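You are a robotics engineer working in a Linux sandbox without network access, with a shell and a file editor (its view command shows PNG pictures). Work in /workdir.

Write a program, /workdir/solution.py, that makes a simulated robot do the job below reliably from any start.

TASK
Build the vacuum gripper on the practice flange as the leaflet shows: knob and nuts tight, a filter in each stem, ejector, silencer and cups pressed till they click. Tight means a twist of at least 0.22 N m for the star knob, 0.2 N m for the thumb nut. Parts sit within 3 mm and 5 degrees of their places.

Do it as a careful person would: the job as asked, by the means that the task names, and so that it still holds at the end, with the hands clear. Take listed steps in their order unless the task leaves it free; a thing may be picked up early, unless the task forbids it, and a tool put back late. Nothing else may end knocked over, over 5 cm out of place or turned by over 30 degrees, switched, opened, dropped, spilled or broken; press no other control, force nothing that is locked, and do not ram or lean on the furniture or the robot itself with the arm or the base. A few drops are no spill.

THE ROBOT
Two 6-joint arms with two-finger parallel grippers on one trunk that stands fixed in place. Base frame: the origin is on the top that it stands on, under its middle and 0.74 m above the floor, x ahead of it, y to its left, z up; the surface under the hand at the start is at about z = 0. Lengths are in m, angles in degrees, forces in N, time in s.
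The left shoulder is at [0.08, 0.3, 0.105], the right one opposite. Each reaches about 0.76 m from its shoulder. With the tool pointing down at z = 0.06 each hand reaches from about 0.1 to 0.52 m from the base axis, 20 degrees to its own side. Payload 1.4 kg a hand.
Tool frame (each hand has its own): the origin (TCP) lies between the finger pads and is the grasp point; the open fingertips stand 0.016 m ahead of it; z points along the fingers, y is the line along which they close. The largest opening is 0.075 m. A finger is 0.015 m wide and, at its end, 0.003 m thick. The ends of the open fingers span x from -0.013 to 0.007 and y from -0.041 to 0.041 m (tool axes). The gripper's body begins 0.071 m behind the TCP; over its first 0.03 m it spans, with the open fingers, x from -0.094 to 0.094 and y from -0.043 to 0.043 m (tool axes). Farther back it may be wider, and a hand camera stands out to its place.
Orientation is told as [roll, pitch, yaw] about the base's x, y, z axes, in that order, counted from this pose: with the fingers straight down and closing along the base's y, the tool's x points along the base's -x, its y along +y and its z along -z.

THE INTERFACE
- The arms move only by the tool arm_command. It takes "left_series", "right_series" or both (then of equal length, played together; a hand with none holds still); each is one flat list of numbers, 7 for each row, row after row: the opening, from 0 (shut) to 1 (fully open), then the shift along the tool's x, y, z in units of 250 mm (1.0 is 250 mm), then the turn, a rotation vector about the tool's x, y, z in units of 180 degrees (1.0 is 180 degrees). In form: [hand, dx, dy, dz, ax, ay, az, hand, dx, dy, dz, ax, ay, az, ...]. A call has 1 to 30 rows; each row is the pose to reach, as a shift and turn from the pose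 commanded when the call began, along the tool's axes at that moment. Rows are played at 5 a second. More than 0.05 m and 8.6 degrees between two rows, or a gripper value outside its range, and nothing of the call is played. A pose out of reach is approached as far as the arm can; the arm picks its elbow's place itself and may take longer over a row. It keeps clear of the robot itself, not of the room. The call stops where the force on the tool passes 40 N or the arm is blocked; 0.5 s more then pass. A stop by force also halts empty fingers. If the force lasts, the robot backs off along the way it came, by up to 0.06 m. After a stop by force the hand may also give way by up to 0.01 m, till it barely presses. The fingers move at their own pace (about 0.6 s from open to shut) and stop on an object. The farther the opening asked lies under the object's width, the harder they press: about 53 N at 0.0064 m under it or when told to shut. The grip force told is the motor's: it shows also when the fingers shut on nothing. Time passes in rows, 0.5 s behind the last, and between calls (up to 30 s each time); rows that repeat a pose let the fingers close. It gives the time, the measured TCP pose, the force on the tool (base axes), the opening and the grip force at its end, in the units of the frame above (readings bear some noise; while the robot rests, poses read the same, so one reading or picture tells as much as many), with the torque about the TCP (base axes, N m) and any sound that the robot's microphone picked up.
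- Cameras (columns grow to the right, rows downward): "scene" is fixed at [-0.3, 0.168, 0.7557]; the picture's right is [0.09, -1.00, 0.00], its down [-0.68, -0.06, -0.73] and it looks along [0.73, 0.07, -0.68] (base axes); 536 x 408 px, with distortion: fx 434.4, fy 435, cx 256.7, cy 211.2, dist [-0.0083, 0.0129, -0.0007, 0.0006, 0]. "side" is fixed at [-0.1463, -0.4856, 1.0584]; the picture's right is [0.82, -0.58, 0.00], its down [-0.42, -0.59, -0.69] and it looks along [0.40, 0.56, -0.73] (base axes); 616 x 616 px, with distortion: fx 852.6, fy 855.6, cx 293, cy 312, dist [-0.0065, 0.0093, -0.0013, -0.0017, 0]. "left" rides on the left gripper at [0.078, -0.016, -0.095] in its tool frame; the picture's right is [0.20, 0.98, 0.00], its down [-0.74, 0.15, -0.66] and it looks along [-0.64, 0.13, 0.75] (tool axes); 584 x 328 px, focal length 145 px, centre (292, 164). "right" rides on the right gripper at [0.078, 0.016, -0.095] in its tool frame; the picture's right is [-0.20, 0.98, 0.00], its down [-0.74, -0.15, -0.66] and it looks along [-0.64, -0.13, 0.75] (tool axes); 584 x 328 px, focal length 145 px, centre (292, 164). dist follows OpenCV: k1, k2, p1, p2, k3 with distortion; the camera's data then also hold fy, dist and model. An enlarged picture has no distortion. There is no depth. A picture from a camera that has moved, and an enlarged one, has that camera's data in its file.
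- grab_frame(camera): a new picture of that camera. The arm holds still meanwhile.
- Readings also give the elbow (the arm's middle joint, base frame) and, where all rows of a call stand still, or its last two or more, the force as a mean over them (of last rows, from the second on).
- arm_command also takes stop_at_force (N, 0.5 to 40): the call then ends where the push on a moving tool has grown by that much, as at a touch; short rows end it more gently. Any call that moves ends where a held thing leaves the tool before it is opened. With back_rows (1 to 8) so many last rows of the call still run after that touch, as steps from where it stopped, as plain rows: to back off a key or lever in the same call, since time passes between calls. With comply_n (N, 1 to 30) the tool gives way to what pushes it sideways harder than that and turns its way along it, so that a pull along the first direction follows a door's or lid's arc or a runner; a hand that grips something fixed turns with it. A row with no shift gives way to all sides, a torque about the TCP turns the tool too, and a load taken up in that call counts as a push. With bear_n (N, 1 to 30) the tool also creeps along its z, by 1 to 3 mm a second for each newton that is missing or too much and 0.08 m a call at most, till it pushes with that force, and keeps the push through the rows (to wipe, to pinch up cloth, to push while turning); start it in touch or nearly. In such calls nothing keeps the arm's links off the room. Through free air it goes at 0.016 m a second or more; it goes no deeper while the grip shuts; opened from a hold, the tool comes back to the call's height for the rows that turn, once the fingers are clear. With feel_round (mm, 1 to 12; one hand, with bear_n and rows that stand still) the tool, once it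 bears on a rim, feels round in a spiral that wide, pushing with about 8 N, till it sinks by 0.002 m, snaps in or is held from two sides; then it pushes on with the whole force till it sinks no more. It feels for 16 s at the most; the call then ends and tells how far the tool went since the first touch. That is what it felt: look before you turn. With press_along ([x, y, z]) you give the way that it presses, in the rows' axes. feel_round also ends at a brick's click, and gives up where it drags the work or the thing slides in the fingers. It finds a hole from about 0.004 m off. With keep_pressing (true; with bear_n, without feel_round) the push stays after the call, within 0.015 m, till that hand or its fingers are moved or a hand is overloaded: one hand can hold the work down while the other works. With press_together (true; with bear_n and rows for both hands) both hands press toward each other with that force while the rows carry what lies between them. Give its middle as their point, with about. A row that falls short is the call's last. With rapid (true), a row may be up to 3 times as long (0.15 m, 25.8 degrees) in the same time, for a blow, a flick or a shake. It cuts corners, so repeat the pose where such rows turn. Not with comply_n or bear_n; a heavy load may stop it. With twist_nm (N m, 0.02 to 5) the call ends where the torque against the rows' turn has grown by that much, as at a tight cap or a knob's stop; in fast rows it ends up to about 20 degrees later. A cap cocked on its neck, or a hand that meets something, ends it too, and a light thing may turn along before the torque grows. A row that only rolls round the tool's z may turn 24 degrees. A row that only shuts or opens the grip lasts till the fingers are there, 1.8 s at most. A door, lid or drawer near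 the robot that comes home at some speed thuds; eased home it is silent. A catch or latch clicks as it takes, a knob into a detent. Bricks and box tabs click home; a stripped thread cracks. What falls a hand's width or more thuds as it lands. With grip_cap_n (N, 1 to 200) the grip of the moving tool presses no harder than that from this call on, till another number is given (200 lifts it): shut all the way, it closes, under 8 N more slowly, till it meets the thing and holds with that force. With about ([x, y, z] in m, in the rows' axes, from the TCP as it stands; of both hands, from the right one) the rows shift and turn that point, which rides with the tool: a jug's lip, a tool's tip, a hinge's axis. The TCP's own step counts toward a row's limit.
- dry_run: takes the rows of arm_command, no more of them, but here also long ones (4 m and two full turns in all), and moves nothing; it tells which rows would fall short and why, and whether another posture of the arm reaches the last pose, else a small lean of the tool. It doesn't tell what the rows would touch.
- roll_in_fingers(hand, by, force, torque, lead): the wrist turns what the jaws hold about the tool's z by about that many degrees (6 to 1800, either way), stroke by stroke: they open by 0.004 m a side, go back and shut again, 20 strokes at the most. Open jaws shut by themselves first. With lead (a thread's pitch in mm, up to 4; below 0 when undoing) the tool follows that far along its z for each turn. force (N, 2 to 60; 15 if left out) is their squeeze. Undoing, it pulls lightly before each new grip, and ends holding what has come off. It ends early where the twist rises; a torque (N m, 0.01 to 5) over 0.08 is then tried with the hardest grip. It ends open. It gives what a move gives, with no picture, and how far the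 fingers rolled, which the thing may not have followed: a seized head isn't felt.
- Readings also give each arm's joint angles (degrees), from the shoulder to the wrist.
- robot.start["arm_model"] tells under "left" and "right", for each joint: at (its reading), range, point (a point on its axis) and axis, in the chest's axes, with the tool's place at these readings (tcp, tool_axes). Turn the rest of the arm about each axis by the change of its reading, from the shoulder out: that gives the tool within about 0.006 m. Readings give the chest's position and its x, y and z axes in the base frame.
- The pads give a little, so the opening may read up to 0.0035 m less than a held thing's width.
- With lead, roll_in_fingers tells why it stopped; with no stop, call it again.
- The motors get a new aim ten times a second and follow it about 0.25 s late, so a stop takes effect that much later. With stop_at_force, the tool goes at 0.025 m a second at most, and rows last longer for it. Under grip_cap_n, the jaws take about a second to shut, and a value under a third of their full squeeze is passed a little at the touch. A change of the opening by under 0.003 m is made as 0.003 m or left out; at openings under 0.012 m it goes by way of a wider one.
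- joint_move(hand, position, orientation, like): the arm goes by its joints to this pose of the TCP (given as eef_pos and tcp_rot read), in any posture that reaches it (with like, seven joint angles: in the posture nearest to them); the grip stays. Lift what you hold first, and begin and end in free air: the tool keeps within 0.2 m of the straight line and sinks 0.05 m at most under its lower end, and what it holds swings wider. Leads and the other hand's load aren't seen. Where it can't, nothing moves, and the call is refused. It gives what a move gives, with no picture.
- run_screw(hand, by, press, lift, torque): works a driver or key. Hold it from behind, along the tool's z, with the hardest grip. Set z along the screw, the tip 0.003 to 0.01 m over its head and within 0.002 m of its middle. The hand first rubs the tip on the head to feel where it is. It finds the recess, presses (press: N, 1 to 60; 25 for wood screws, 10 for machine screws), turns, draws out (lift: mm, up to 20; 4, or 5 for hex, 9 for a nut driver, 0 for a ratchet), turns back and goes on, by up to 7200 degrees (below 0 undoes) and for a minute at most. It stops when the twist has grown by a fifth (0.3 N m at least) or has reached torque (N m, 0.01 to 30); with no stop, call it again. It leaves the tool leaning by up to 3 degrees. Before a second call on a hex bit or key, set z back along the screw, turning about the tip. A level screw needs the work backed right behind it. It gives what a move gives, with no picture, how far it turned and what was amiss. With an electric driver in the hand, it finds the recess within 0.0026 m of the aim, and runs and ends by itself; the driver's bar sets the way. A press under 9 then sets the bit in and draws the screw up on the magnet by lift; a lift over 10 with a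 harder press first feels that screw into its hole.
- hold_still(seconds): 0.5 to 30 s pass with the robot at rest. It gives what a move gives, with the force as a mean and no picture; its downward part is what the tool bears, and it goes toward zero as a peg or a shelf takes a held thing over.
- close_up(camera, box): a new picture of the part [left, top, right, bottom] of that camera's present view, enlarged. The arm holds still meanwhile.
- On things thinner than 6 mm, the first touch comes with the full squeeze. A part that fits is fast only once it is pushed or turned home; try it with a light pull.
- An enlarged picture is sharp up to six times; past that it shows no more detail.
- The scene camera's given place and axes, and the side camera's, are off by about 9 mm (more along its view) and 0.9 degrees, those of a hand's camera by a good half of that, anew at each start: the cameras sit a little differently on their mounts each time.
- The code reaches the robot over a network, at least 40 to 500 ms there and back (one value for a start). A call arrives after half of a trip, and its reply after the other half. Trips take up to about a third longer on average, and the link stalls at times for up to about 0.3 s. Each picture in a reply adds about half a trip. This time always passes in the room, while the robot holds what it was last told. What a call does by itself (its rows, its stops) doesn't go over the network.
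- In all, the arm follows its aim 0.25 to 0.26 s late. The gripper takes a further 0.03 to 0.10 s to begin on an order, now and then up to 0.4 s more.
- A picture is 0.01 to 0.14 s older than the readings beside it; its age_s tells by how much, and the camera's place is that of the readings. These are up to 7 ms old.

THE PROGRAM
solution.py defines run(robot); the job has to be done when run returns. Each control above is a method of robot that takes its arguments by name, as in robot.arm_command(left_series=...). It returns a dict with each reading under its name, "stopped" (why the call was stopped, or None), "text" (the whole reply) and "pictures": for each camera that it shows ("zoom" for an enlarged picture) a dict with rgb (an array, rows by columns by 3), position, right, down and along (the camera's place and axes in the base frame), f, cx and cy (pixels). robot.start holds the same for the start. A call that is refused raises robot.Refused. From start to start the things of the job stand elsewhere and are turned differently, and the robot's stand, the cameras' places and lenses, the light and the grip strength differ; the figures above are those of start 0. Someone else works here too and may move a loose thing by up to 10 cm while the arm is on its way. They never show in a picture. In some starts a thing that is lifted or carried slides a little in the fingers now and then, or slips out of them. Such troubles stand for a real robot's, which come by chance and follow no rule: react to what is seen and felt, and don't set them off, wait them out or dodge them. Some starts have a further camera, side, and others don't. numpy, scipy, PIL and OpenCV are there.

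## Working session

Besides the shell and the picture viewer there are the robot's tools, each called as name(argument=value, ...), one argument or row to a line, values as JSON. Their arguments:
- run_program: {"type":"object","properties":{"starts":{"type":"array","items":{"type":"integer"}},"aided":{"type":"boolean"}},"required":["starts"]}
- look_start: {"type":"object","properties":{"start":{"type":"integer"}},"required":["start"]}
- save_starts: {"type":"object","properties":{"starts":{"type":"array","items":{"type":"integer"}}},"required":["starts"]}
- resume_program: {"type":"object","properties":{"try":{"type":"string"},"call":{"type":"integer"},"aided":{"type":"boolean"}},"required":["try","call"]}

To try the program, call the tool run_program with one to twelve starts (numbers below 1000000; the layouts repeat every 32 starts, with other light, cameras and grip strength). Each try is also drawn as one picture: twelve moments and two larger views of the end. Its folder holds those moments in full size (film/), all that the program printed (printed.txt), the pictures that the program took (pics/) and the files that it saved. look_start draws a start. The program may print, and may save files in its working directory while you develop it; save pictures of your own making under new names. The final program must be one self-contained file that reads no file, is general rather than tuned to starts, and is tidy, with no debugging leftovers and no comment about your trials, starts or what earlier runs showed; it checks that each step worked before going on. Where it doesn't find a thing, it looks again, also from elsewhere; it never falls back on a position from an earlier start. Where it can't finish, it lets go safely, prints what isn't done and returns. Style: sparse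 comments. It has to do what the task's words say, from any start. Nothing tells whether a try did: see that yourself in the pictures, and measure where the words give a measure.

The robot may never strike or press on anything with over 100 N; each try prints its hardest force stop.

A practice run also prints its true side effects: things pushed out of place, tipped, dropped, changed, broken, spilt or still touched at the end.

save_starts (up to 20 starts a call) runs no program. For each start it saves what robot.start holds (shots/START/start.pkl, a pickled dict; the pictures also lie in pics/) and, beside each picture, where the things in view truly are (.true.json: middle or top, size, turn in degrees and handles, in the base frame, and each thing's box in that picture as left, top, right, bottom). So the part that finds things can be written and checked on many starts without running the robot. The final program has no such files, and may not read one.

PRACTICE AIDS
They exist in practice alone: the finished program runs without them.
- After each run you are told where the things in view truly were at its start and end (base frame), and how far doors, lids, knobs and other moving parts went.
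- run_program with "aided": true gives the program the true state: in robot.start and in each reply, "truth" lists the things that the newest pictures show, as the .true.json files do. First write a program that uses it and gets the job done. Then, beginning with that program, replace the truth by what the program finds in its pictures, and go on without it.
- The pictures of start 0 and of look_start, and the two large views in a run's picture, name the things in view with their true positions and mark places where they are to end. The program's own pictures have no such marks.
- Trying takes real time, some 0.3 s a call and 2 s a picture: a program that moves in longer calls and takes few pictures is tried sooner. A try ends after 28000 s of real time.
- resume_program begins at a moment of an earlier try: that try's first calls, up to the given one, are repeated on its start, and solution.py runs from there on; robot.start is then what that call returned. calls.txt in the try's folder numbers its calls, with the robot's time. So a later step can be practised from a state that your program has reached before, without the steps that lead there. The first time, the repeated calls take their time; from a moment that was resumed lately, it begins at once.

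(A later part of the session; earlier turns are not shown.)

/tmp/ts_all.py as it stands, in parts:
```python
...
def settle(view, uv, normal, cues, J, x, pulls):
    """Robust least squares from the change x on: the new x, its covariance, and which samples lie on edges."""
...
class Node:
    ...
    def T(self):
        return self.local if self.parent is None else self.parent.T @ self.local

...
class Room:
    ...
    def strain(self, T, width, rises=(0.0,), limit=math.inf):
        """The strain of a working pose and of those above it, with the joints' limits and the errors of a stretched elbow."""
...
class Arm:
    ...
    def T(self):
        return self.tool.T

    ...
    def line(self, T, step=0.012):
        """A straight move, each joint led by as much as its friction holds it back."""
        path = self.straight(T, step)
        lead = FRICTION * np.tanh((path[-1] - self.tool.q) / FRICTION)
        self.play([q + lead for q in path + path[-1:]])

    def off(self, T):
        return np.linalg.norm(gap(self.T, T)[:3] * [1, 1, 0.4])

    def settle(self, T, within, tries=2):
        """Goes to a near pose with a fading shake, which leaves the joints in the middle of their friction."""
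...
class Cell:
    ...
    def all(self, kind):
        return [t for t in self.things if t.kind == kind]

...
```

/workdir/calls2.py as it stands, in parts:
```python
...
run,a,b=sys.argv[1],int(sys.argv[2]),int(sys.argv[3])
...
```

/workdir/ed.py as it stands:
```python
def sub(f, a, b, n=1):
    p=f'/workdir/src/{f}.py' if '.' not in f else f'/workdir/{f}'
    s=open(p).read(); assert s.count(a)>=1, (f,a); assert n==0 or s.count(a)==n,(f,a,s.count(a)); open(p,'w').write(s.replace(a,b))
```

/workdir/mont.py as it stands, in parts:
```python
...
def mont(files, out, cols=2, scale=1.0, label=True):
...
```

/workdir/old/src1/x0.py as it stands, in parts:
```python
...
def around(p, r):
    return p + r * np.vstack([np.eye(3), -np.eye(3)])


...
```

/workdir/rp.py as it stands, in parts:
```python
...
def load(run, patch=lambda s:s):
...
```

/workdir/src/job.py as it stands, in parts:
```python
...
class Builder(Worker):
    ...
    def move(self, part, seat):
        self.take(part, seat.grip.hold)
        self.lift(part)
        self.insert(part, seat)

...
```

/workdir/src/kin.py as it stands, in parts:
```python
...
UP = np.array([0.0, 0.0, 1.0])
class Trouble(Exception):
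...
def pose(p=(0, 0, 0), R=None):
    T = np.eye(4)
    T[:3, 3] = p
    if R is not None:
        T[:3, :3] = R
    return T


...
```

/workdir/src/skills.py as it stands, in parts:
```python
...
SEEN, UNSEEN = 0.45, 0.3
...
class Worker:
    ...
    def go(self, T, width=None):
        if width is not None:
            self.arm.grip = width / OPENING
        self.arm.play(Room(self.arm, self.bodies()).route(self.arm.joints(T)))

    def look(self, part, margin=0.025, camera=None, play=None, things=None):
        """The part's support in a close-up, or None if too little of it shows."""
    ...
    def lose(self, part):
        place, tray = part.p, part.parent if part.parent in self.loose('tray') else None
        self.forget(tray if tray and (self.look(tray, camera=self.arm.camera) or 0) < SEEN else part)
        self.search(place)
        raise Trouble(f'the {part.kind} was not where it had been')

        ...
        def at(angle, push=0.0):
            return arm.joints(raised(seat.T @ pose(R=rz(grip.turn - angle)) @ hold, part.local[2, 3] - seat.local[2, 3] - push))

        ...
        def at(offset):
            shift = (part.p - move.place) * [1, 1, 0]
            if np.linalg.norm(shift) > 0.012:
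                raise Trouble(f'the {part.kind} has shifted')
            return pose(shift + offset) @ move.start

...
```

```bash
cd /workdir && cat calls2.py mont.py ts.py src/dbg.py
```

```text
import pickle, sys, numpy as np
np.set_printoptions(precision=1, suppress=True, linewidth=220)
run,a,b=sys.argv[1],int(sys.argv[2]),int(sys.argv[3])
for n,nm,arg,r in pickle.load(open(f'/workdir/runs/{run}/log.pkl','rb')):
    if a<=n<=b:
        h='right' if 'right_series' in arg else 'left'
        s=np.array(arg.get(h+'_series',[])).reshape(-1,7)
        t=[(x['name'],np.round(np.array(x['centre'])*1e3),x.get('tilt')) for x in (r.get('truth') or []) if len(sys.argv)>4 and sys.argv[4] in x['name']] if nm!='arm_command' else ''
        print(n,r.get('clock'),nm,len(s) or '',s[-1,0] if len(s) else '',{k:v for k,v in arg.items() if 'series' not in k},np.array(r.get(h+'_eef_pos',[]))*1e3,'w',r.get(h+'_gripper_width'),'gf',r.get(h+'_gripper_force'),r.get(h+'_wrist_force'),r.get('heard') or '',(r['stopped'] or '')[:60],t)
import sys, cv2, numpy as np
def mont(files, out, cols=2, scale=1.0, label=True):
    ims=[cv2.imread(f) if isinstance(f,str) else f for f in files]
    ims=[cv2.resize(i,None,fx=scale,fy=scale,interpolation=cv2.INTER_CUBIC if scale>1 else cv2.INTER_AREA) for i in ims]
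    h=max(i.shape[0] for i in ims); w=max(i.shape[1] for i in ims)
    rows=(len(ims)+cols-1)//cols
    M=np.zeros((rows*h,cols*w,3),np.uint8)
    for k,i in enumerate(ims):
        r,c=divmod(k,cols)
        M[r*h:r*h+i.shape[0],c*w:c*w+i.shape[1]]=i
        if label and isinstance(files[k],str):
            cv2.putText(M,files[k].replace('/pics/','/')[-26:],(c*w+3,r*h+12),cv2.FONT_HERSHEY_SIMPLEX,0.4,(0,0,255),1)
    cv2.imwrite(out,M)
if __name__=='__main__':
    mont(sys.argv[4:],sys.argv[1],int(sys.argv[2]),float(sys.argv[3]))
"""Offline test of the stray finder on logged drops: ts.py run [checkpoints]"""
import sys, os, re, pickle, time, types, cv2, numpy as np
src=''.join(open(f'/workdir/src/{n}.py').read() for n in 'kin shapes vision world room arm find plan skills job dbg'.split())
m=types.ModuleType('solution'); sys.modules['solution']=m; g=m.__dict__; open('/tmp/ts_all.py','w').write(src); exec(compile(src,'/tmp/ts_all.py','exec'),g)
run=sys.argv[1]; d=f'/workdir/runs/{run}'; L={n:(nm,a,r) for n,nm,a,r in pickle.load(open(d+'/log.pkl','rb'))}
os.makedirs('/tmp/ts',exist_ok=True); os.chdir('/tmp/ts'); g['SPY']=types.SimpleNamespace(n=0,clock=0); g['NOTES']=sys.stdout; g['KEEP']=False
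def pic(n): p=list(L[n][2]['pictures'].values())[0]; return dict(p,rgb=cv2.imdecode(p['rgb'],1))
globals().update({k:g[k] for k in g if not k.startswith('__') and k not in('run','main','m')})
ims=[]
for mm in re.finditer(r'\[(\d+) \d+\] DROPPED (\w+)',open(d+'/notes.txt').read()):
    n,kind=int(mm[1]),mm[2]
    if len(sys.argv)>2 and str(n) not in sys.argv[2:] and kind not in sys.argv[2:]: continue
    b=g['restore'](run,n); cell=b.cell; cams={c.name:c for c in [b.arm.camera]+cell.fixed}
    print('=====',n,kind,[(np.round(np.array(t['centre'])*1e3).tolist(),t.get('tilt')) for t in L[n+1][2]['truth'] if t['name'].endswith(kind)])
    views=[cell.view(cams[L[k][1]['camera']],pic(k)) for k in range(n+1,n+5) if L[k][0]!='arm_command']
    for v in views: cell.match(v); v.T=v.camera.T
    for v in views[1:]:
        print('      --',v.camera.name)
        for q in stray_patches(cell,v,kind):
            if True:
                cell.snap=lambda *a:v; f=identify(cell,v.camera,kind,q)
                if f is None or f.support[0]<0.6 or f.count[0]<45: continue
                q=f.bodies[0].middle()
                im=v.rgb[:,:,::-1].copy(); uv=f.samples()[0]
                for u,ok in zip(uv,getattr(f,'found',[0]*len(uv))): cv2.circle(im,tuple(int(x) for x in u*16),10,(0,255,255) if ok else (255,0,255),-1,cv2.LINE_AA,4)
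                c=np.clip(v.project(q),0,[v.w,v.h]).astype(int); im=np.pad(im,((100,100),(100,100),(0,0)))[c[1]:c[1]+200,c[0]:c[0]+200].copy()
                cv2.putText(im,f'{n} {kind[:4]} {v.camera.name} {f.support[0]:.2f}/{f.count[0]}',(2,12),0,0.4,(0,0,255),1); cv2.putText(im,'%.0f %.0f %.0f L%.0f'%(*q*1e3,np.degrees(lean_of(f.bodies[0].T))),(2,195),0,0.45,(255,0,0),1); ims.append(im)
while len(ims)%8: ims.append(0*ims[0])
if ims: cv2.imwrite('/workdir/v/m.png',np.vstack([np.hstack(ims[i:i+8]) for i in range(0,len(ims),8)]))


import pickle, sys, types, os, time, traceback
np.set_printoptions(precision=2, suppress=True, linewidth=250)
LOG, NOTES, KEEP, BUDGET = [], None, True, [1700]


class Spent(Exception):
    pass


def note(*a):
    print(f'[{SPY.n} {SPY.clock:.0f}]', *a, file=NOTES, flush=True)


class Spy:
    def __init__(self, robot):
        self.robot, self.n, self.start, self.Refused, self.truth, self.clock = robot, 0, robot.start, robot.Refused, {}, 0
        self.text = open('texts.txt', 'w')

    def __getattr__(self, name):
        def call(**a):
            if self.n > BUDGET[0]: raise Spent()
            r = getattr(self.robot, name)(**a)
            self.n += 1
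            self.clock = r.get('clock', self.clock)
            if KEEP:
                slim = {k: v for k, v in r.items() if k != 'pictures'}
                slim['pictures'] = {c: dict(p, rgb=cv2.imencode('.png', p['rgb'])[1]) for c, p in (r.get('pictures') or {}).items()}
                LOG.append((self.n, name, a, slim))
            if r.get('truth'): self.truth = r['truth']
            lines = [l for l in r['text'].split('\n') if not l.startswith(('left_', 'right_', 'chest', 'clock', 'truth', 'left joints', 'right joints'))]
            print(self.n, r.get('clock'), name, {k: v for k, v in a.items() if 'series' not in k}, r['stopped'], ' | '.join(lines)[:600], file=self.text, flush=True)
            if r.get('heard') or r['stopped']: note('HEARD' if r.get('heard') else 'STOP', r.get('heard'), r['stopped'])
            return r
        return call


class Dump(pickle.Pickler):
    def persistent_id(self, o):
        if isinstance(o, Spy): return ('spy', '')
        if isinstance(o, Shape): return ('shape', [k for k, v in SHAPES.items() if v is o][0])
        if isinstance(o, type) and globals().get(o.__name__) is o: return ('class', o.__name__)


class Load(pickle.Unpickler):
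    def persistent_load(self, p):
        return SPY if p[0] == 'spy' else SHAPES[p[1]] if p[0] == 'shape' else globals()[p[1]]


def checkpoint(builder, seat):
    if seat.done: return
    for c in builder.cell.belief.nodes:
        if isinstance(c, Camera): c.lens.rgb = c.lens.image = c.lens.blocked = None; c.lens.slopes = {}
    if KEEP:
        with open(f'ck_{SPY.n}.pkl', 'wb') as f: Dump(f).dump(builder)
    note('=====', seat.kind, builder.seats.index(seat), 'real %.0f' % (time.time() - T0), 'cpu %.0f' % time.process_time())


def restore(run, n):
    SPY.n = n
    return Load(open(f'/workdir/runs/{run}/ck_{n}.pkl', 'rb')).load()


def draw(fit, things):
    name = ' '.join(f'{t.kind[:4]}{int(s * 100)}/{n}' for t, s, n in zip(things, fit.support, fit.count) if n >= 12)
    note('   look', fit.view.camera.name, name, 'x2 %.0f' % (fit.x @ fit.x), '' if fit.sound() else 'UNSOUND')
    if not KEEP: return
    os.makedirs('fits', exist_ok=True)
    im = cv2.resize(fit.view.rgb[:, :, ::-1].copy(), None, fx=1.5, fy=1.5, interpolation=cv2.INTER_CUBIC)
    uv = fit.samples()[0]
    found = getattr(fit, 'found', [])
    for u, f in zip(uv, found if len(found) == len(uv) else np.zeros(len(uv), bool)):
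        cv2.circle(im, tuple(int(x) for x in np.round(((u + 0.5) * 1.5 - 0.5) * 16)), 10, (0, 255, 255) if f else (255, 0, 255), -1, cv2.LINE_AA, 4)
    cv2.putText(im, f'{SPY.n} {name}', (4, 16), 0, 0.5, (0, 0, 255), 1)
    k = 0
    while os.path.exists(f'fits/{SPY.n:04d}_{k}.jpg'): k += 1
    cv2.imwrite(f'fits/{SPY.n:04d}_{k}.jpg', im)


def show(T):
    return f'{np.round(T[:3, 3] * 1e3, 1)} {np.round(np.degrees(Rotation.from_matrix(T[:3, :3]).as_euler("xyz")), 1)}'


main = run


def run(robot):
    global SPY, NOTES, T0
    NOTES, SPY, T0 = open('notes.txt', 'w'), Spy(robot), time.time()
    try:
        main(SPY)
    except Exception:
        print(traceback.format_exc()[-1500:])
    finally:
        pickle.dump(LOG, open('log.pkl', 'wb'))
        print('calls', SPY.n, 'real', round(time.time() - T0), 'cpu', round(time.process_time()))
```

```bash
cd /workdir && python3 calls2.py 070_start195 696 703; grep -n "^70[0-3] " runs/070_start195/texts.txt | cut -c1-500; rm -f v/*.png; python3 - <<'E'
import pickle,cv2,numpy as np
L={n:(nm,a,r) for n,nm,a,r in pickle.load(open('/workdir/runs/070_start195/log.pkl','rb'))}
ims=[]
for n in (698,701,702,733,765):
    r=L[n][2]
    print(n,L[n][0],list(r['pictures']), r.get('right_joint angles'), r.get('right_wrist_force'))
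    for c,p in r['pictures'].items():
        ims.append(cv2.imdecode(p['rgb'],1)[:,:,::-1].copy())
from mont import mont
mont(ims+['runs/070_start195/film/08_1277s.png','runs/070_start195/film/07_1004s.png'],'v/a.png',3,0.9)
E
```

```text
696 None grab_frame   {'camera': 'right'} [] w None gf None None   []
697 1062.7 arm_command 15 0.0 {} [280.2  46.8  80.3] w 0.0 gf 41.3 [-0.1, -2.6, 4.7]   
698 None close_up   {'camera': 'right', 'box': [207, 107, 341, 182]} [] w None gf None None   []
699 1066.2 arm_command 12 0.0 {} [279.7  46.4  78.6] w 0.0 gf 41.0 [-1.3, -8.0, 10.1]   
700 1069.3 arm_command 12 0.0 {} [279.4  46.5  77.7] w 0.0 gf 41.0 [0.0, -8.6, 15.0]   
701 None close_up   {'camera': 'right', 'box': [224, 121, 323, 177]} [] w None gf None None   []
702 1071.7 arm_command 7 0.0 {} [273.4  44.6  78.8] w 0.0 gf 0.0 [-0.9, -1.1, 1.8]  stopped in row 7 (right hand): the force on the tool passed  
703 1072.8 arm_command 2 0.0 {} [273.6  44.7  78.7] w 0.0 gf 0.1 [-0.3, -2.1, 2.8]   
700:700 1069.3 arm_command {} None 
701:701 None close_up {'camera': 'right', 'box': [224, 121, 323, 177]} None 5.86 times; it has an f, cx and cy of its own
702:702 1071.7 arm_command {} stopped in row 7 (right hand): the force on the tool passed its limit at 42 N (the readings are from after the stop); the commanded pose is now the measured one stops so far: 1, the hardest at 42 N | stopped in row 7 (right hand): the force on the tool passed its limit at 42 N (the readings are from after the stop); the commanded pose is now the measured one
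703:703 1072.8 arm_command {} None stops so far: 1, the hardest at 42 N
698 close_up ['zoom'] None None
701 close_up ['zoom'] None None
702 arm_command [] [44.6, 10.0, 0.0, 115.0, 23.9, 68.8, 60.6] [-0.9, -1.1, 1.8]
733 arm_command [] [44.3, 10.4, 0.0, 114.0, 24.4, 68.2, 60.4] [0.8, -0.7, 0.1]
765 arm_command [] [45.6, 16.6, 0.0, 116.9, 17.8, 74.0, 60.3] [-0.3, -0.1, 0.4]
```

View /workdir/v/a.png

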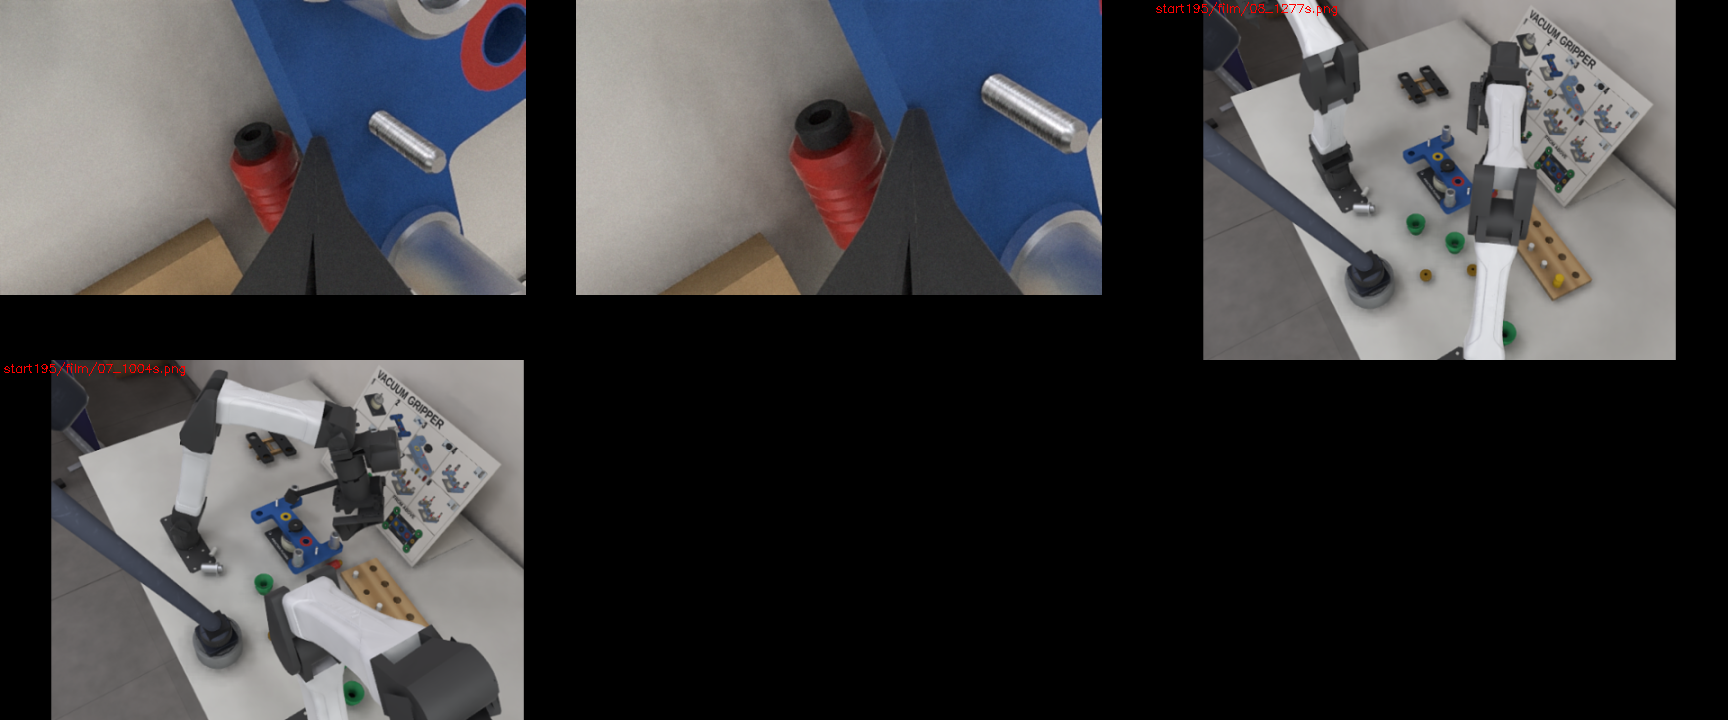

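```bash
cd /workdir && python3 - <<'E'
from ed import sub
sub('skills', """        self.go(at(move.off), move.opening)
        support = self.look(part, 0.055)
        if support is not None and support < UNSEEN:
            self.lose(part)
        arm.settle(at(0.6 * move.off), 0.002)
        self.look(part, 0.04)
        arm.line(at(0), 0.006)
""", """        self.go(at(move.off), move.opening)
        support = self.look(part, 0.055)
        if support is not None and support < UNSEEN:
            self.lose(part)
        for share in (0.85, 0.35):
            arm.settle(at(share * move.off), 0.002)
            if arm.off(at(share * move.off)) > 0.004:
                raise Trouble(f'the hand cannot get at the {part.kind}')
            self.look(part, 0.04)
        arm.line(at(0), 0.006)
""")
sub('plan', """                for off in (0.05 * UP, 0.015 * UP - 0.05 * T[:3, 2]):
                    if all(around.strain(pose(s * off + end) @ T, opening) < limit for s in (0.3, 0.6, 1) for end in (0, way)):
""", """                for off in (0.09 * UP, 0.03 * UP - 0.08 * T[:3, 2], 0.015 * UP - 0.06 * T[:3, 2]):
                    if all(around.strain(pose(s * off + end) @ T, opening) < limit for s in np.linspace(1, 0.15, 6) for end in (0, way)):
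""")
E
cat ed.py b.sh strip.py all.sh; cat src/find.py
```

```text
def sub(f, a, b, n=1):
    p=f'/workdir/src/{f}.py' if '.' not in f else f'/workdir/{f}'
    s=open(p).read(); assert s.count(a)>=1, (f,a); assert n==0 or s.count(a)==n,(f,a,s.count(a)); open(p,'w').write(s.replace(a,b))
#!/bin/bash
cd /workdir/src; cat $(for n in kin shapes vision world room arm find plan skills job dbg "$@"; do echo $n.py; done) > ../solution.py; python3 -m py_compile ../solution.py
import ast, re, sys
src = ''.join(open(f'/workdir/src/{n}.py').read() for n in 'kin shapes vision world room arm find plan skills job'.split())
head = open('/workdir/src/head.txt').read()
def debug(n):
    if isinstance(n, ast.Expr) and isinstance(n.value, ast.Call) and getattr(n.value.func, 'id', '') in ('note', 'draw', 'checkpoint'): return True
    return isinstance(n, (ast.If, ast.For)) and not n.orelse and all(map(debug, n.body))
drop = set()
for n in ast.walk(ast.parse(src)):
    if isinstance(n, ast.stmt) and debug(n): drop |= set(range(n.lineno, n.end_lineno + 1))
out = head + ''.join(l for k, l in enumerate(src.splitlines(True), 1) if k not in drop)
out = re.sub(r'\n{4,}', '\n\n\n', out).replace('self.found', 'found')
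tree = ast.parse(out)
open(sys.argv[1] if sys.argv[1:] else '/workdir/final.py', 'w').write(out)
words = re.findall(r'\w+', re.sub(r'#.*', '', out))
import collections; c = collections.Counter(words)
names = {n.name for n in ast.walk(tree) if isinstance(n, (ast.FunctionDef, ast.ClassDef))} | {n.id for n in ast.walk(tree) if isinstance(n, ast.Name) and isinstance(n.ctx, ast.Store)} | {n.attr for n in ast.walk(tree) if isinstance(n, ast.Attribute) and isinstance(n.ctx, ast.Store)}
print('lines', out.count('\n'), 'unused', sorted(n for n in names if c[n] < 2))
loads = {n.attr for n in ast.walk(tree) if isinstance(n, ast.Attribute) and isinstance(n.ctx, ast.Load)}
print('attrs never read', sorted({n.attr for n in ast.walk(tree) if isinstance(n, ast.Attribute) and isinstance(n.ctx, ast.Store)} - loads))
for f in ast.walk(tree):
    if isinstance(f, ast.FunctionDef):
        st = {n.id for n in ast.walk(f) if isinstance(n, ast.Name) and isinstance(n.ctx, ast.Store)} | {a.arg for a in f.args.args}
        ld = {n.id for n in ast.walk(f) if isinstance(n, ast.Name) and isinstance(n.ctx, ast.Load)}
        if st - ld - {'_', 'self'}: print(' ', f.name, st - ld - {'_', 'self'})
print('long lines', sum(len(l) > 140 for l in out.split('\n')), 'max', max(map(len, out.split('\n'))), re.findall(r'note\(|draw\(|checkpoint|show\(', out))
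print('methods never used', [f.name for k in tree.body if isinstance(k, ast.ClassDef) for f in k.body if isinstance(f, ast.FunctionDef) and f.name not in loads and f.name != '__init__'])
nl = {n.id for n in ast.walk(tree) if isinstance(n, ast.Name) and isinstance(n.ctx, ast.Load)}
print('globals never used', [t.id for k in tree.body if isinstance(k, ast.Assign) for t in ast.walk(k.targets[0]) if isinstance(t, ast.Name) and t.id not in nl] + [k.name for k in tree.body if isinstance(k, (ast.FunctionDef, ast.ClassDef)) and k.name not in nl])
#!/bin/bash
# all.sh "flags" layouts...
export OMP_NUM_THREADS=1; cd /workdir; f=$1; shift; a=(); b=(); i=0
for n in "$@"; do if ((i++%2)); then b+=($n); else a+=($n); fi; done
python3 sim.py $f ${a[@]} > /tmp/a.txt 2>&1 & python3 sim.py $f ${b[@]} > /tmp/b.txt 2>&1; wait
cat /tmp/a.txt /tmp/b.txt | grep -v "^---\|^calls\|is built" | uniq -c | cut -c5-420


# ---------------------------------------------------------------- finding things

COUNTS = {'frame': 1, 'tray': 1, 'keeper': 2, 'cup': 4, 'knob': 1, 'nut': 2, 'stem': 4, 'filter': 4, 'silencer': 1, 'ejector': 1}

# For each kind that stands on the table: its colour, and the height (mm) at which its outline is sought.
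STOCK = {'flange': ('dark', 7), 'frame': ('blue', 14), 'tray': ('wood', 13), 'keeper': ('dark', 14), 'cup': ('green', 20),
         'knob': ('dark', 11), 'nut': ('yellow', 11)}
POCKETS = ([('stem', (48 * k - 96, 25, TRAY_TOP)) for k in range(4)] + [('filter', (48 * k - 96, -25, 4)) for k in range(4)]
           + [('silencer', (96, -25, TRAY_TOP)), ('ejector', (96, 25, TRAY_TOP))])
RED_AT = {'frame': (PORT_AT, 0, FRAME_THICK), 'tray': (96, 25, 30)}
OBLONG = ('flange', 'frame', 'tray', 'keeper')

# Coloured patches on the leaflet and points on its rules, in mm from its middle.
PRINT = {'green': [(83, -80), (166, -80), (83, -131), (166, -131), (-40, -69), (-61, -86), (7, -88), (-11, -106), (-113, -64)],
         'blue': [(-77, 84), (-54, 76), (-31, 68), (110, -105), (136, -105)], 'dark': [(-183, 69), (-122, 62), (-150, 52), (55, 80)]}
RULES = ([(x, y) for x in (-200, -100, 0, 100, 200) for y in range(-135 if abs(x) > 100 else -45, 120, 15)]
         + [(x, y) for x in range(-190, 200, 30) for y in (122, 34, -55, -143)])


def grown(image, by):
    return cv2.dilate(np.float32(image), np.ones((2 * by + 1,) * 2))


def sharpness(view):
    """Above 0 at edges, but not in soft shadows or in the picture's grain."""
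    fine, coarse = (np.linalg.norm(view.slope(WHITE, blur), axis=2) for blur in (1, 3))
    return fine - 0.5 * coarse - 0.012 - 2 * np.percentile(fine, 35)


def colour_map(view, colour):
    """From 1 where the picture has that colour to -1 where it hasn't. Pale things stand out only by their edges."""
    image = cv2.GaussianBlur(view.image, (0, 0), 0.7)
    level = image.mean(2)
    r, g, b = np.moveaxis(image / (level[..., None] + 0.05), 2, 0)
    tint = np.abs(r - b) + np.abs(g - (r + b) / 2)
    excess = {'blue': lambda: b - r - 0.5, 'green': lambda: g - (r + b) / 2 - 0.3, 'red': lambda: r - g - 0.8, 'wood': lambda: r - b - 0.25,
              'yellow': lambda: np.minimum((r + g) / 2 - b - 0.55, 0.8 - r + g),
              'dark': lambda: np.minimum(0.5 - level, 0.4 - tint),
              'pale': lambda: np.minimum(grown(np.minimum(level - 0.45, 0.35 - tint), 3), 8 * grown(sharpness(view), 1))}[colour]()
    return np.clip(excess / 0.1, -1, 1)


def sample(view, image, P):
    C = apply(inv(view.T), P)
    uv = np.where(C[..., 2:] > 0.03, view.pixels(C), -9).clip(-9, 9999).astype(np.float32)
    return cv2.remap(image, uv, None, cv2.INTER_LINEAR)


def template(kind, yaw, pitch):
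    """Weights that add up to 1/2 over a kind's coloured outline and to -1/2 over a ring round it."""
    shape = SHAPES[kind]
    n = int((shape.radius + 0.022) / pitch)
    P = np.dstack([*np.meshgrid(*[np.arange(-n, n + 1) * pitch] * 2), np.zeros((2 * n + 1,) * 2)]) @ rz(yaw)
    own, other = np.zeros((2, 2 * n + 1, 2 * n + 1), bool)
    for solid in shape.solids:
        mask = own if solid.cue == STOCK[kind][0] else other
        mask |= solid.inside(P + solid.centre[2] * UP)
    away = cv2.distanceTransform(np.uint8(~own), cv2.DIST_L2, 3) * pitch
    ring, own = (away > 0.008) & (away < 0.022), own & ~other
    return np.float32(own / own.sum() - ring / ring.sum()) / 2


def on_bench(flange, P):
    """Whether points lie where parts can stand, and not behind the leaflet with its pictures of them."""
    x, y, _ = np.moveaxis(apply(inv(flange.T), P), -1, 0)
    return (np.abs(x) < 0.65) & (y > -0.45) & (y < np.where(np.abs(x) < 0.24, 0.19, 0.3))


def candidates(cell, view, kind, most=4):
    """Poses at which the view seems to show a new thing of that kind, the likeliest first."""
    colour, height = STOCK[kind]
    known = [t.body() for t in cell.things] + cell.hands()
    covered = cv2.dilate(np.uint8(view.outlines([p for b in known for p in b.pieces()]) | view.blocked), np.ones((3, 3)))
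    pitch = max(0.003, SHAPES[kind].radius / 22)
    x, y = np.meshgrid(np.arange(-0.05, 1.05, pitch), np.arange(-0.85, 0.85, pitch))
    P = np.dstack([x, y, np.full_like(x, height * MM)])
    signs = sample(view, np.where(covered, np.float32(0), colour_map(view, colour)), P)
    signs *= view.T[2, 3] > 0.35 * np.linalg.norm(P - view.T[:3, 3], axis=2)
    yaws = np.radians(np.arange(0, 180, 7.5)) if kind in OBLONG else [0.0]
    scores = np.array([cv2.filter2D(signs, -1, template(kind, yaw, pitch), borderType=cv2.BORDER_CONSTANT) for yaw in yaws])
    score = scores.max(0)
    for flange in cell.all('flange'):
        score *= on_bench(flange, P)
    found, taken = [], [t.p for t in cell.all(kind)]
    while len(found) < most:
        for p in taken:
            score[np.hypot(x - p[0], y - p[1]) < max(0.035, 0.7 * SHAPES[kind].radius)] = 0
        k = np.unravel_index(score.argmax(), score.shape)
        if score[k] < (0.4 if kind == 'tray' else 0.5):
            break
        found.append(pose([x[k], y[k], 0], rz(yaws[scores[:, k[0], k[1]].argmax()])))
        note('   candidate', kind, show(found[-1]), '%.2f' % score[k])
        taken = [P[k]]
    return found


def right_way(cell, view, kind, T):
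    """Of a pose and its half turn: the flange faces the robot, and frame and tray have a red end."""
    def merit(T):
        if kind == 'flange':
            return T[:2, 1] @ T[:2, 3]
        patch = np.mgrid[-12:13:3, -12:13:3, 0:1][..., 0].T * MM + np.array(RED_AT[kind]) * MM
        return sample(view, red, apply(T, patch)).mean() + 0.05 * T[:3, 0] @ cell.all('flange')[0].T[:3, 0]
    red = colour_map(view, 'red')
    return max(T, T @ pose(R=rz(math.pi)), key=merit) if kind == 'flange' or kind in RED_AT else T


def confirm(cell, camera, kind, T):
    """Takes a thing in, if a close-up shows its edges."""
    view = cell.snap(camera, T[:3, 3], SHAPES[kind].radius + 0.025)
    T = right_way(cell, view, kind, T)
    if kind == 'keeper':
        thing = cell.add(kind, raised(T, REST_TOP * MM / 2), None, spread(4, 6, 2, 5))
    else:
        thing = cell.add(kind, T, None, spread(4, 0.2, 0.1, 5 * (kind in OBLONG)))
    cell.belief.sighted(thing, camera, kind in OBLONG)
    fit = cell.fit(view, [thing])
    draw(fit, [thing])
    twice = any(np.linalg.norm(t.p - fit.bodies[0].T[:3, 3]) < 0.02 for t in cell.all(kind)[:-1])
    if twice or fit.support[0] < 0.6 or fit.count[0] < (150 if kind == 'flange' else 80 if kind in OBLONG else 50):
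        cell.forget(thing)
        return None
    cell.belief.accept(fit)
    return thing


def find_leaflet(cell, view):
    """How well the leaflet's print fits the view, and its pose in the flange's frame: first by its colours, then by its rules."""
    free = ~(view.blocked | view.outlines([p for hand in cell.hands() for p in hand.pieces()]))
    level = view.image.mean(2)
    maps = {colour: (colour_map(view, colour) + 1) / 2 for colour in PRINT}
    maps['rule'] = np.clip((cv2.morphologyEx(level, cv2.MORPH_CLOSE, np.ones((5, 5))) - level) / 0.06, 0, 1) * (level > 0.5)
    maps = {name: cv2.GaussianBlur(image * free, (0, 0), 1) for name, image in maps.items()}

    def best(marks, middle, xs, ys, yaws):
        shifts, found = middle[:3, 3] + np.array(list(itertools.product(xs, ys, [0])))[:, None] * MM, []
        for yaw in yaw_of(middle) + np.radians(yaws):
            placed = {name: apply(pose(R=rz(yaw)) @ LEAFLET, np.pad(points, ((0, 0), (0, 1))) * MM) for name, points in marks.items()}
            score = np.hstack([sample(view, maps[name], apply(cell.all('flange')[0].T, shifts + P)) for name, P in placed.items()]).mean(1)
            found.append((score.max(), yaw, pose(shifts[score.argmax(), 0], rz(yaw))))
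        return max(found)[::2]

    fit, rough = best(PRINT, pose([0, 0.27, 0]), range(-120, 140, 4), range(-70, 70, 4), range(-8, 9))
    return fit, best(dict(PRINT, rule=RULES), rough, range(-20, 21, 2), range(-20, 21, 2), np.arange(-6, 6, 0.5))[1]


# Round kinds, which may topple: their colour, the leans (degrees) at which they come to rest, the lean from which they
# safely drop into such a pose, and the heights (mm) at which they can be pinched.
Rests = collections.namedtuple('Rests', 'colour leans slack waists')
RESTS = {'stem': Rests('pale', (0, 95, 180), 7, (25, 11, 35)), 'filter': Rests('pale', (0, 90), 12, (14, 20, 6)),
         'silencer': Rests('yellow', (0, 90, 180), 3, (19, 27, 7)), 'ejector': Rests('red', (0, 90, 180), 3, (19, 27, 7)),
         'knob': Rests('dark', (0, 90, 180, 50), 12, (12,)), 'nut': Rests('yellow', (0, 90, 180, 56), 12, (12,)),
         'cup': Rests('green', (0, 90, 180), 15, (20,))}


def resting(kind, R, p, floor):
    """The pose of a part that rests, turned by R, on a floor with its middle over p."""
    body = Body(kind, pose(R=R))
    return pose([*(p - body.middle())[:2], floor - body.floor()], R)


def stray_patches(cell, view, kind, most=4):
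    """Points at which the view shows a patch of a kind's colour that no known thing explains."""
    colour, shape, pitch = RESTS[kind].colour, SHAPES[kind], 0.002
    solids = [(apply(t.T, s.outline[0]), isinstance(s, Slab) and s.cue != colour) for t in cell.things for s in t.shape.solids]
    known = [points for points, floor in solids if not floor] + [apply(t.T, mark[1]) for t in cell.things for mark in t.shape.marks]
    known += [p for b in cell.hands() + cell.furniture() if b.kind != 'wall' for p in b.pieces()]
    x, y = np.meshgrid(np.arange(-0.05, 1.05, pitch), np.arange(-0.85, 0.85, pitch))
    P = np.dstack([x, y, np.full_like(x, 0.015)])
    plates = [points for points, floor in solids if floor]
    signs, covered, floors = (sample(view, cv2.GaussianBlur(np.float32(image), (0, 0), 1), P) for image in (
        (colour_map(view, colour) + 1) / 2, view.outlines(known) | view.blocked, view.outlines(plates)))
    signs *= (1 - grown(covered, 1)) * (1 - (colour == 'pale') * grown(floors, 1) * grown(1 - floors, 1))
    signs *= view.T[2, 3] > 0.35 * np.linalg.norm(P - view.T[:3, 3], axis=2)
    size = math.sqrt(shape.radius * (shape.top - shape.bottom) / 2) / pitch
    score = (cv2.GaussianBlur(signs, (0, 0), 0.6 * size) - cv2.GaussianBlur(signs, (0, 0), 2 * size)) * on_bench(cell.all('flange')[0], P)
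    found = []
    while len(found) < most and score.max() > 0.08:
        k = np.unravel_index(score.argmax(), score.shape)
        found.append(P[k])
        note('   patch', kind, P[k] * 1e3, '%.2f' % score[k])
        score[np.hypot(x - x[k], y - y[k]) < 2.5 * size * pitch] = 0
    return found


def resting_poses(cell, view, kind, p):
    """The poses in which a part that shows at a point may rest on the table or on a plate, or stand in a hole."""
    uv = view.project(p)
    plates = [(t, s, round(t.p[2] + s.z1, 3)) for t in cell.things for s in t.shape.solids if isinstance(s, Slab)]
    for lean, floor in itertools.product(np.radians(RESTS[kind].leans), {0} | {top for *_, top in plates}):
        middle = view.on_level(uv, floor + Body(kind, resting(kind, ry(lean), p, 0)).middle()[2])
        top, under = max([(0, '')] + [(top, t.kind) for t, s, top in plates if s.inside(apply(inv(t.T), middle))])
        if top == floor:
            for yaw in np.radians(np.arange(0, 360, 30)) if 0 < lean < 3 else [0]:
                yield resting(kind, rz(yaw) @ ry(lean), middle, floor)
            if under in ('tray', 'frame') and not lean and kind not in STOCK:
                for R in [np.eye(3)] + [rz(yaw) @ ry(0.35) for yaw in np.radians(np.arange(0, 360, 60)) if kind == 'filter']:
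                    yield resting(kind, R, middle, floor - 0.01)


def resting_spread(body, xy, z, pitch, yaw):
    """Spread of a round part that turns about its middle, but not about its own axis; from mm and degrees."""
    if abs(body.T[2, 2]) > 0.99:
        return spread(xy, 0.4)
    axes = np.radians([pitch * unit(np.cross(UP, body.T[:3, 2])), yaw * UP])
    return np.hstack([spread(xy, z)[:, :3], turns(axes, body.T[:3, 3] - body.middle())])


def identify(cell, camera, kind, p, least=8):
    """Takes a close-up, and fits the pose that best explains what shows near a point; None if none does."""
    view = cell.snap(camera, p, 0.045)
    others = [t.body() for t in cell.in_view(view)] + cell.hands()

    def new(body):
        return all(np.linalg.norm(t.body().middle() - body.middle()) > max(0.01, body.shape.radius) for t in cell.all(kind))

    def ranked(poses, doubt, bar):
        fits = [Fit(view, [body], resting_spread(body, *doubt), others) for body in (Body(kind, T) for T in poses)]
        fits = [fit for fit in fits if fit.count[0] > 30 and new(fit.bodies[0])]
        return sorted(((fit.count[0] * (fit.support[0] - bar), k, fit) for k, fit in enumerate(fits)), reverse=True)

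    rough = [fit.bodies[0] for *_, fit in ranked(resting_poses(cell, view, kind, p), (10, 2, 6, 10), 0.3)[:3]]
    if not rough:
        return None
    propped = [entry for entry in ranked([body.T for body in rough], (4, 2, 6, 10), 0.68) if entry[2].bodies[0].floor() > -0.002]
    flat = ranked(resting_poses(cell, view, kind, rough[0].middle()), (4, 0.4, 1, 10), 0.6)
    for merit, _, fit in propped[:1] + flat[:2]: note('     guess', '%.2f/%d %.0f' % (fit.support[0], fit.count[0], merit), fit.bodies[0].middle() * 1e3, 'lean %.0f yaw %.0f' % (math.degrees(lean_of(fit.bodies[0].T)), math.degrees(math.atan2(*fit.bodies[0].T[1::-1, 2]))))
    return max(propped + flat + [(least, 0, None)], key=lambda entry: entry[0])[2]


def admit(cell, fit):
    """Takes in the part that a close-up was identified as."""
    body = fit.bodies[0]
    thing = cell.add(body.kind, body.T, None, resting_spread(body, 2, 0.7, 1, 4))
    cell.belief.sighted(thing, fit.view.camera, toppled(body.T))
    cell.match(fit.view, things=[thing])
```

```bash
cd /workdir && for r in 192 193 194 196 197 198 199 200 201 202 203; do echo "== $r"; grep "calls, till\|not carried" runs/070_start$r/printed.txt | cut -c1-170; done; cat src/e.py
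```

```text
== 192
stem [([165.0, -63.0, 13.0], 95)] ok 217 calls, till 568
ejector [([142.0, -23.0, 11.0], 91)] ok 30 calls, till 609
silencer [([74.0, -85.0, 20.0], 0)] ok 9 calls, till 629
keeper [] too long 261 calls, till 902
nut [] too long 261 calls, till 1174
== 193
stem [([122.0, -30.0, 14.0], 96)] ok 168 calls, till 525
ejector [([82.0, -71.0, 11.0], 89)] ok 92 calls, till 631
cup [([28.0, -87.0, 17.0], 0)] ok 9 calls, till 654
nut [([128.0, -35.0, 8.0], 0)] ok 9 calls, till 676
silencer [([-119.0, -99.0, 20.0], 0)] ok 9 calls, till 697
filter [([130.0, -62.0, 12.0], 0)] ok 11 calls, till 719
keeper [] too long 261 calls, till 994
== 194
stem [([131.0, -77.0, 25.0], 0)] ok 41 calls, till 368
nut [([124.0, -76.0, 7.0], 180)] the nut was not where it had been 45 calls, till 426
silencer [([-95.0, -108.0, 8.0], 88)] ok 31 calls, till 470
filter [([-26.0, -43.0, 16.0], 91)] too long 261 calls, till 744
cup [([16.0, -95.0, 17.0], 0)] ok 9 calls, till 765
ejector [([-20.0, -72.0, 11.0], 91)] ok 186 calls, till 962
keeper [([159.0, -55.0, 9.0], 1)] the keeper was not where it had been 146 calls, till 1121
== 196
stem [([198.0, 33.0, 13.0], 95)] too long 261 calls, till 557
filter [([-129.0, -90.0, 12.0], 0)] ok 17 calls, till 585
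cup [([126.0, -82.0, 17.0], 0)] ok 9 calls, till 607
keeper [([95.0, -180.0, 7.0], 0)] ok 147 calls, till 767
nut [] too long 261 calls, till 1040
ejector [([-77.0, 95.0, 12.0], 91)] no ejector can be brought to its place 155 calls, till 1208
== 197
stem [([176.0, 39.0, 13.0], 95)] too long 261 calls, till 493
keeper [([127.0, 77.0, 5.0], 0)] ok 49 calls, till 553
nut [([133.0, 39.0, 7.0], 0)] ok 9 calls, till 573
cup [([137.0, -28.0, 17.0], 0)] ok 9 calls, till 594
silencer [([120.0, -76.0, 20.0], 0)] ok 9 calls, till 614
filter [([75.0, -99.0, 6.0], 90)] ok 95 calls, till 720
ejector [([141.0, -93.0, 11.0], 91)] too long 261 calls, till 1004
== 198
stem [] too long 261 calls, till 504
keeper [([92.0, 96.0, 12.0], 1)] no keeper can be brought to its place 29 calls, till 545
nut [([94.0, 80.0, 19.0], 180)] ok 80 calls, till 637
cup [([136.0, 37.0, 18.0], 0)] ok 9 calls, till 658
silencer [([124.0, -67.0, 9.0], 90)] ok 75 calls, till 746
filter [([-114.0, -83.0, 11.0], 0)] ok 40 calls, till 799
ejector [([175.0, -19.0, 12.0], 89)] ok 55 calls, till 867
== 199
stem [([-118.0, -180.0, 14.0], 95)] ok 57 calls, till 440
nut [([122.0, -95.0, 8.0], 0)] ok 9 calls, till 461
ejector [([191.0, -21.0, 11.0], 89)] ok 70 calls, till 542
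keeper [([-9.0, -114.0, 6.0], 2)] ok 6 calls, till 560
cup [([195.0, -59.0, 19.0], 90)] ok 51 calls, till 623
filter [([-20.0, -61.0, 6.0], 91)] no filter can be brought to its place 44 calls, till 678
silencer [([129.0, 69.0, 32.0], 0)] ok 11 calls, till 700
== 200
stem [([-271.0, 40.0, 14.0], 95)] ok 105 calls, till 470
ejector [([128.0, -29.0, 11.0], 89)] no ejector can be brought to its place 123 calls, till 605
cup [([-20.0, 93.0, 20.0], 89)] ok 52 calls, till 677
nut [([111.0, 83.0, 13.0], 90)] ok 53 calls, till 743
filter [([22.0, 71.0, 6.0], 90)] ok 74 calls, till 828
silencer [([136.0, 58.0, 33.0], 0)] ok 9 calls, till 850
keeper [([115.0, -80.0, 4.0], 1)] ok 45 calls, till 908
== 201
stem [([182.0, 15.0, 13.0], 95)] ok 89 calls, till 399
silencer [([127.0, -59.0, 9.0], 92)] no silencer can be brought to its place 87 calls, till 500
keeper [([132.0, 72.0, 4.0], 0)] no keeper can be brought to its place 75 calls, till 596
filter [([106.0, -231.0, 6.0], 89)] ok 74 calls, till 693
cup [([30.0, -101.0, 17.0], 0)] ok 9 calls, till 716
nut [([-56.0, -96.0, 8.0], 0)] ok 9 calls, till 739
ejector [([123.0, 87.0, 32.0], 0)] ok 9 calls, till 762
== 202
stem not carried 
nut not carried the fingers missed the nut
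filter [([-87.0, -133.0, 6.0], 89)] too long 261 calls, till 887
keeper [([74.0, -99.0, 3.0], 0)] too long 261 calls, till 1159
== 203
stem [([147.0, -21.0, 13.0], 96)] ok 80 calls, till 359
filter [([126.0, -72.0, 5.0], 90)] ok 102 calls, till 473
ejector [([120.0, 76.0, 11.0], 89)] ok 88 calls, till 575
cup [([-50.0, -125.0, 17.0], 180)] ok 83 calls, till 670
silencer [([138.0, -122.0, 8.0], 88)] the arm stopped (row 11 (row 11: the arm would meet the robot's body; short by 0.01 m and 2.0 degrees)) 66 calls, till 750
keeper [] too long 261 calls, till 1022
nut [] too long 261 calls, till 1294


def main(robot):
    cell = Cell(robot); b = Builder(cell, find_flange(cell)); b.prepare()
    rng = np.random.default_rng(int(abs(robot.start['left_eef_pos'][0]) * 1e4) + SEED)
    seats = b.seats
    b.seats = seats
    for seat in seats[:5]:
        for _ in range(5):
            if seat.done: break
            try:
                b.fill(seat)
            except Trouble as t:
                print('  ', t)
                with contextlib.suppress(Trouble): b.recover(seat)
    loose = b.loose
    kinds = ['stem'] + list(rng.permutation(['nut', 'filter', 'cup', 'silencer', 'ejector', 'keeper']))
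    for kind in map(str, kinds):
        b.loose = loose
        seat = b.open_seat(kind)
        BUDGET[0] = SPY.n + 100
        try:
            part = b.choose(seat)
            arm = b.arm
            b.take(part, seat.grip.hold); b.lift(part)
            for _ in range(30):
                a = rng.uniform(-2.4, 0.9)
                at = np.clip(np.array([math.cos(a), math.sin(a)]) * 0.3, [-0.104, -0.068], [0.104, 0.068]) + rng.uniform(0.012, 0.035) * np.array([math.cos(a), math.sin(a)])
                p = apply(b.fitted[0].T, [*at, 0.115 - part.shape.bottom])
                T = pose(p, rz(arm.bearing(p) - arm.bearing(part.p)) @ part.T[:3, :3]) @ inv(part.local)
                if Room(arm, b.bodies()).strain(T, 0.06) < 0.3: break
            b.go(T)
            arm.line(raised(T, -0.012))
        except (Trouble, Spent) as t:
            print(kind, 'not carried', t)
            BUDGET[0] = SPY.n + 100
            with contextlib.suppress(Trouble): b.recover(seat)
            continue
        spared = [t for t in loose(kind)]
        arm.held = None
        b.forget(part)
        note('DROPPED', kind, p, 'at', at)
        result, n0, found = 'failed', SPY.n, None
        BUDGET[0] = SPY.n + 260
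        try:
            arm.set_width(0.06); arm.play([arm.aim] * 4); arm.rise(0.03)
            b.search(arm.tool.p)
            mine = [t for t in loose(kind) if t not in spared]
            found = [(np.round(apply(inv(b.fitted[0].T), t.body().middle()) * 1e3).tolist(), round(math.degrees(lean_of(t.T)))) for t in mine]
            del b.loose
            checkpoint(b, seat)
            b.loose = lambda k=None: [t for t in loose(k) if k is None or t not in spared]
            for _ in range(3):
                try:
                    b.fill(seat) if kind == 'stem' else b.choose(seat)
                    result = 'ok'
                    break
                except Trouble as t:
                    note('TROUBLE', t); result = str(t)
                    with contextlib.suppress(Trouble): b.recover(seat)
        except Trouble as t:
            result = str(t)
        except Spent:
            result = 'too long'
        print(kind, found, result, SPY.n - n0, 'calls, till', SPY.n); note('RESULT', kind, result)
        BUDGET[0] = SPY.n + 50
        if b.arm.held or SPY.n > 1150: break
        if result != 'ok':
            COUNTS[kind] = len(cell.all(kind))
    b.withdraw()


SEED = 0
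```

```bash
cd /workdir && cp -r src old/src_071 && ./all.sh mock 4 9; python3 strip.py /workdir/solution.py && python3 -m py_compile solution.py && cp solution.py old/final_071.py && sed -n 1,40p solution.py
```

```text
  1 4: sim 1202s pics 178 aside 3 drags 1 troubles 0 BAD [] []
  1 9: sim 1237s pics 184 aside 3 drags 2 troubles 0 BAD [] []
lines 2564 unused ['run']
attrs never read []
  template {'mask'}
  edges {'eye'}
  edges {'eye'}
long lines 0 max 140 ['draw(', 'draw(', 'draw(']
methods never used []
globals never used ['run']
"""Builds the vacuum gripper on the practice flange.

Every picture is fitted with edge models of the parts, and one filter keeps the parts' poses together with the errors of
the cameras and the arms. Each part is taken, lined up over its seat by eye, lowered, screwed or pressed home, and inspected.
"""
import collections
import contextlib
import functools
import itertools
import math

import cv2
import numpy as np
from scipy.spatial.transform import Rotation

DOWN = np.diag([-1.0, 1.0, -1.0])
UP = np.array([0.0, 0.0, 1.0])


class Trouble(Exception):
    pass


# ---------------------------------------------------------------- poses and the arm's geometry

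def rot(v):
    return cv2.Rodrigues(np.array(v, float))[0]


def rotvec(R):
    return Rotation.from_matrix(R).as_rotvec()


def rx(a):
    c, s = math.cos(a), math.sin(a)
    return np.array([[1, 0, 0], [0, c, -s], [0, s, c]])


def ry(a):
    c, s = math.cos(a), math.sin(a)
```

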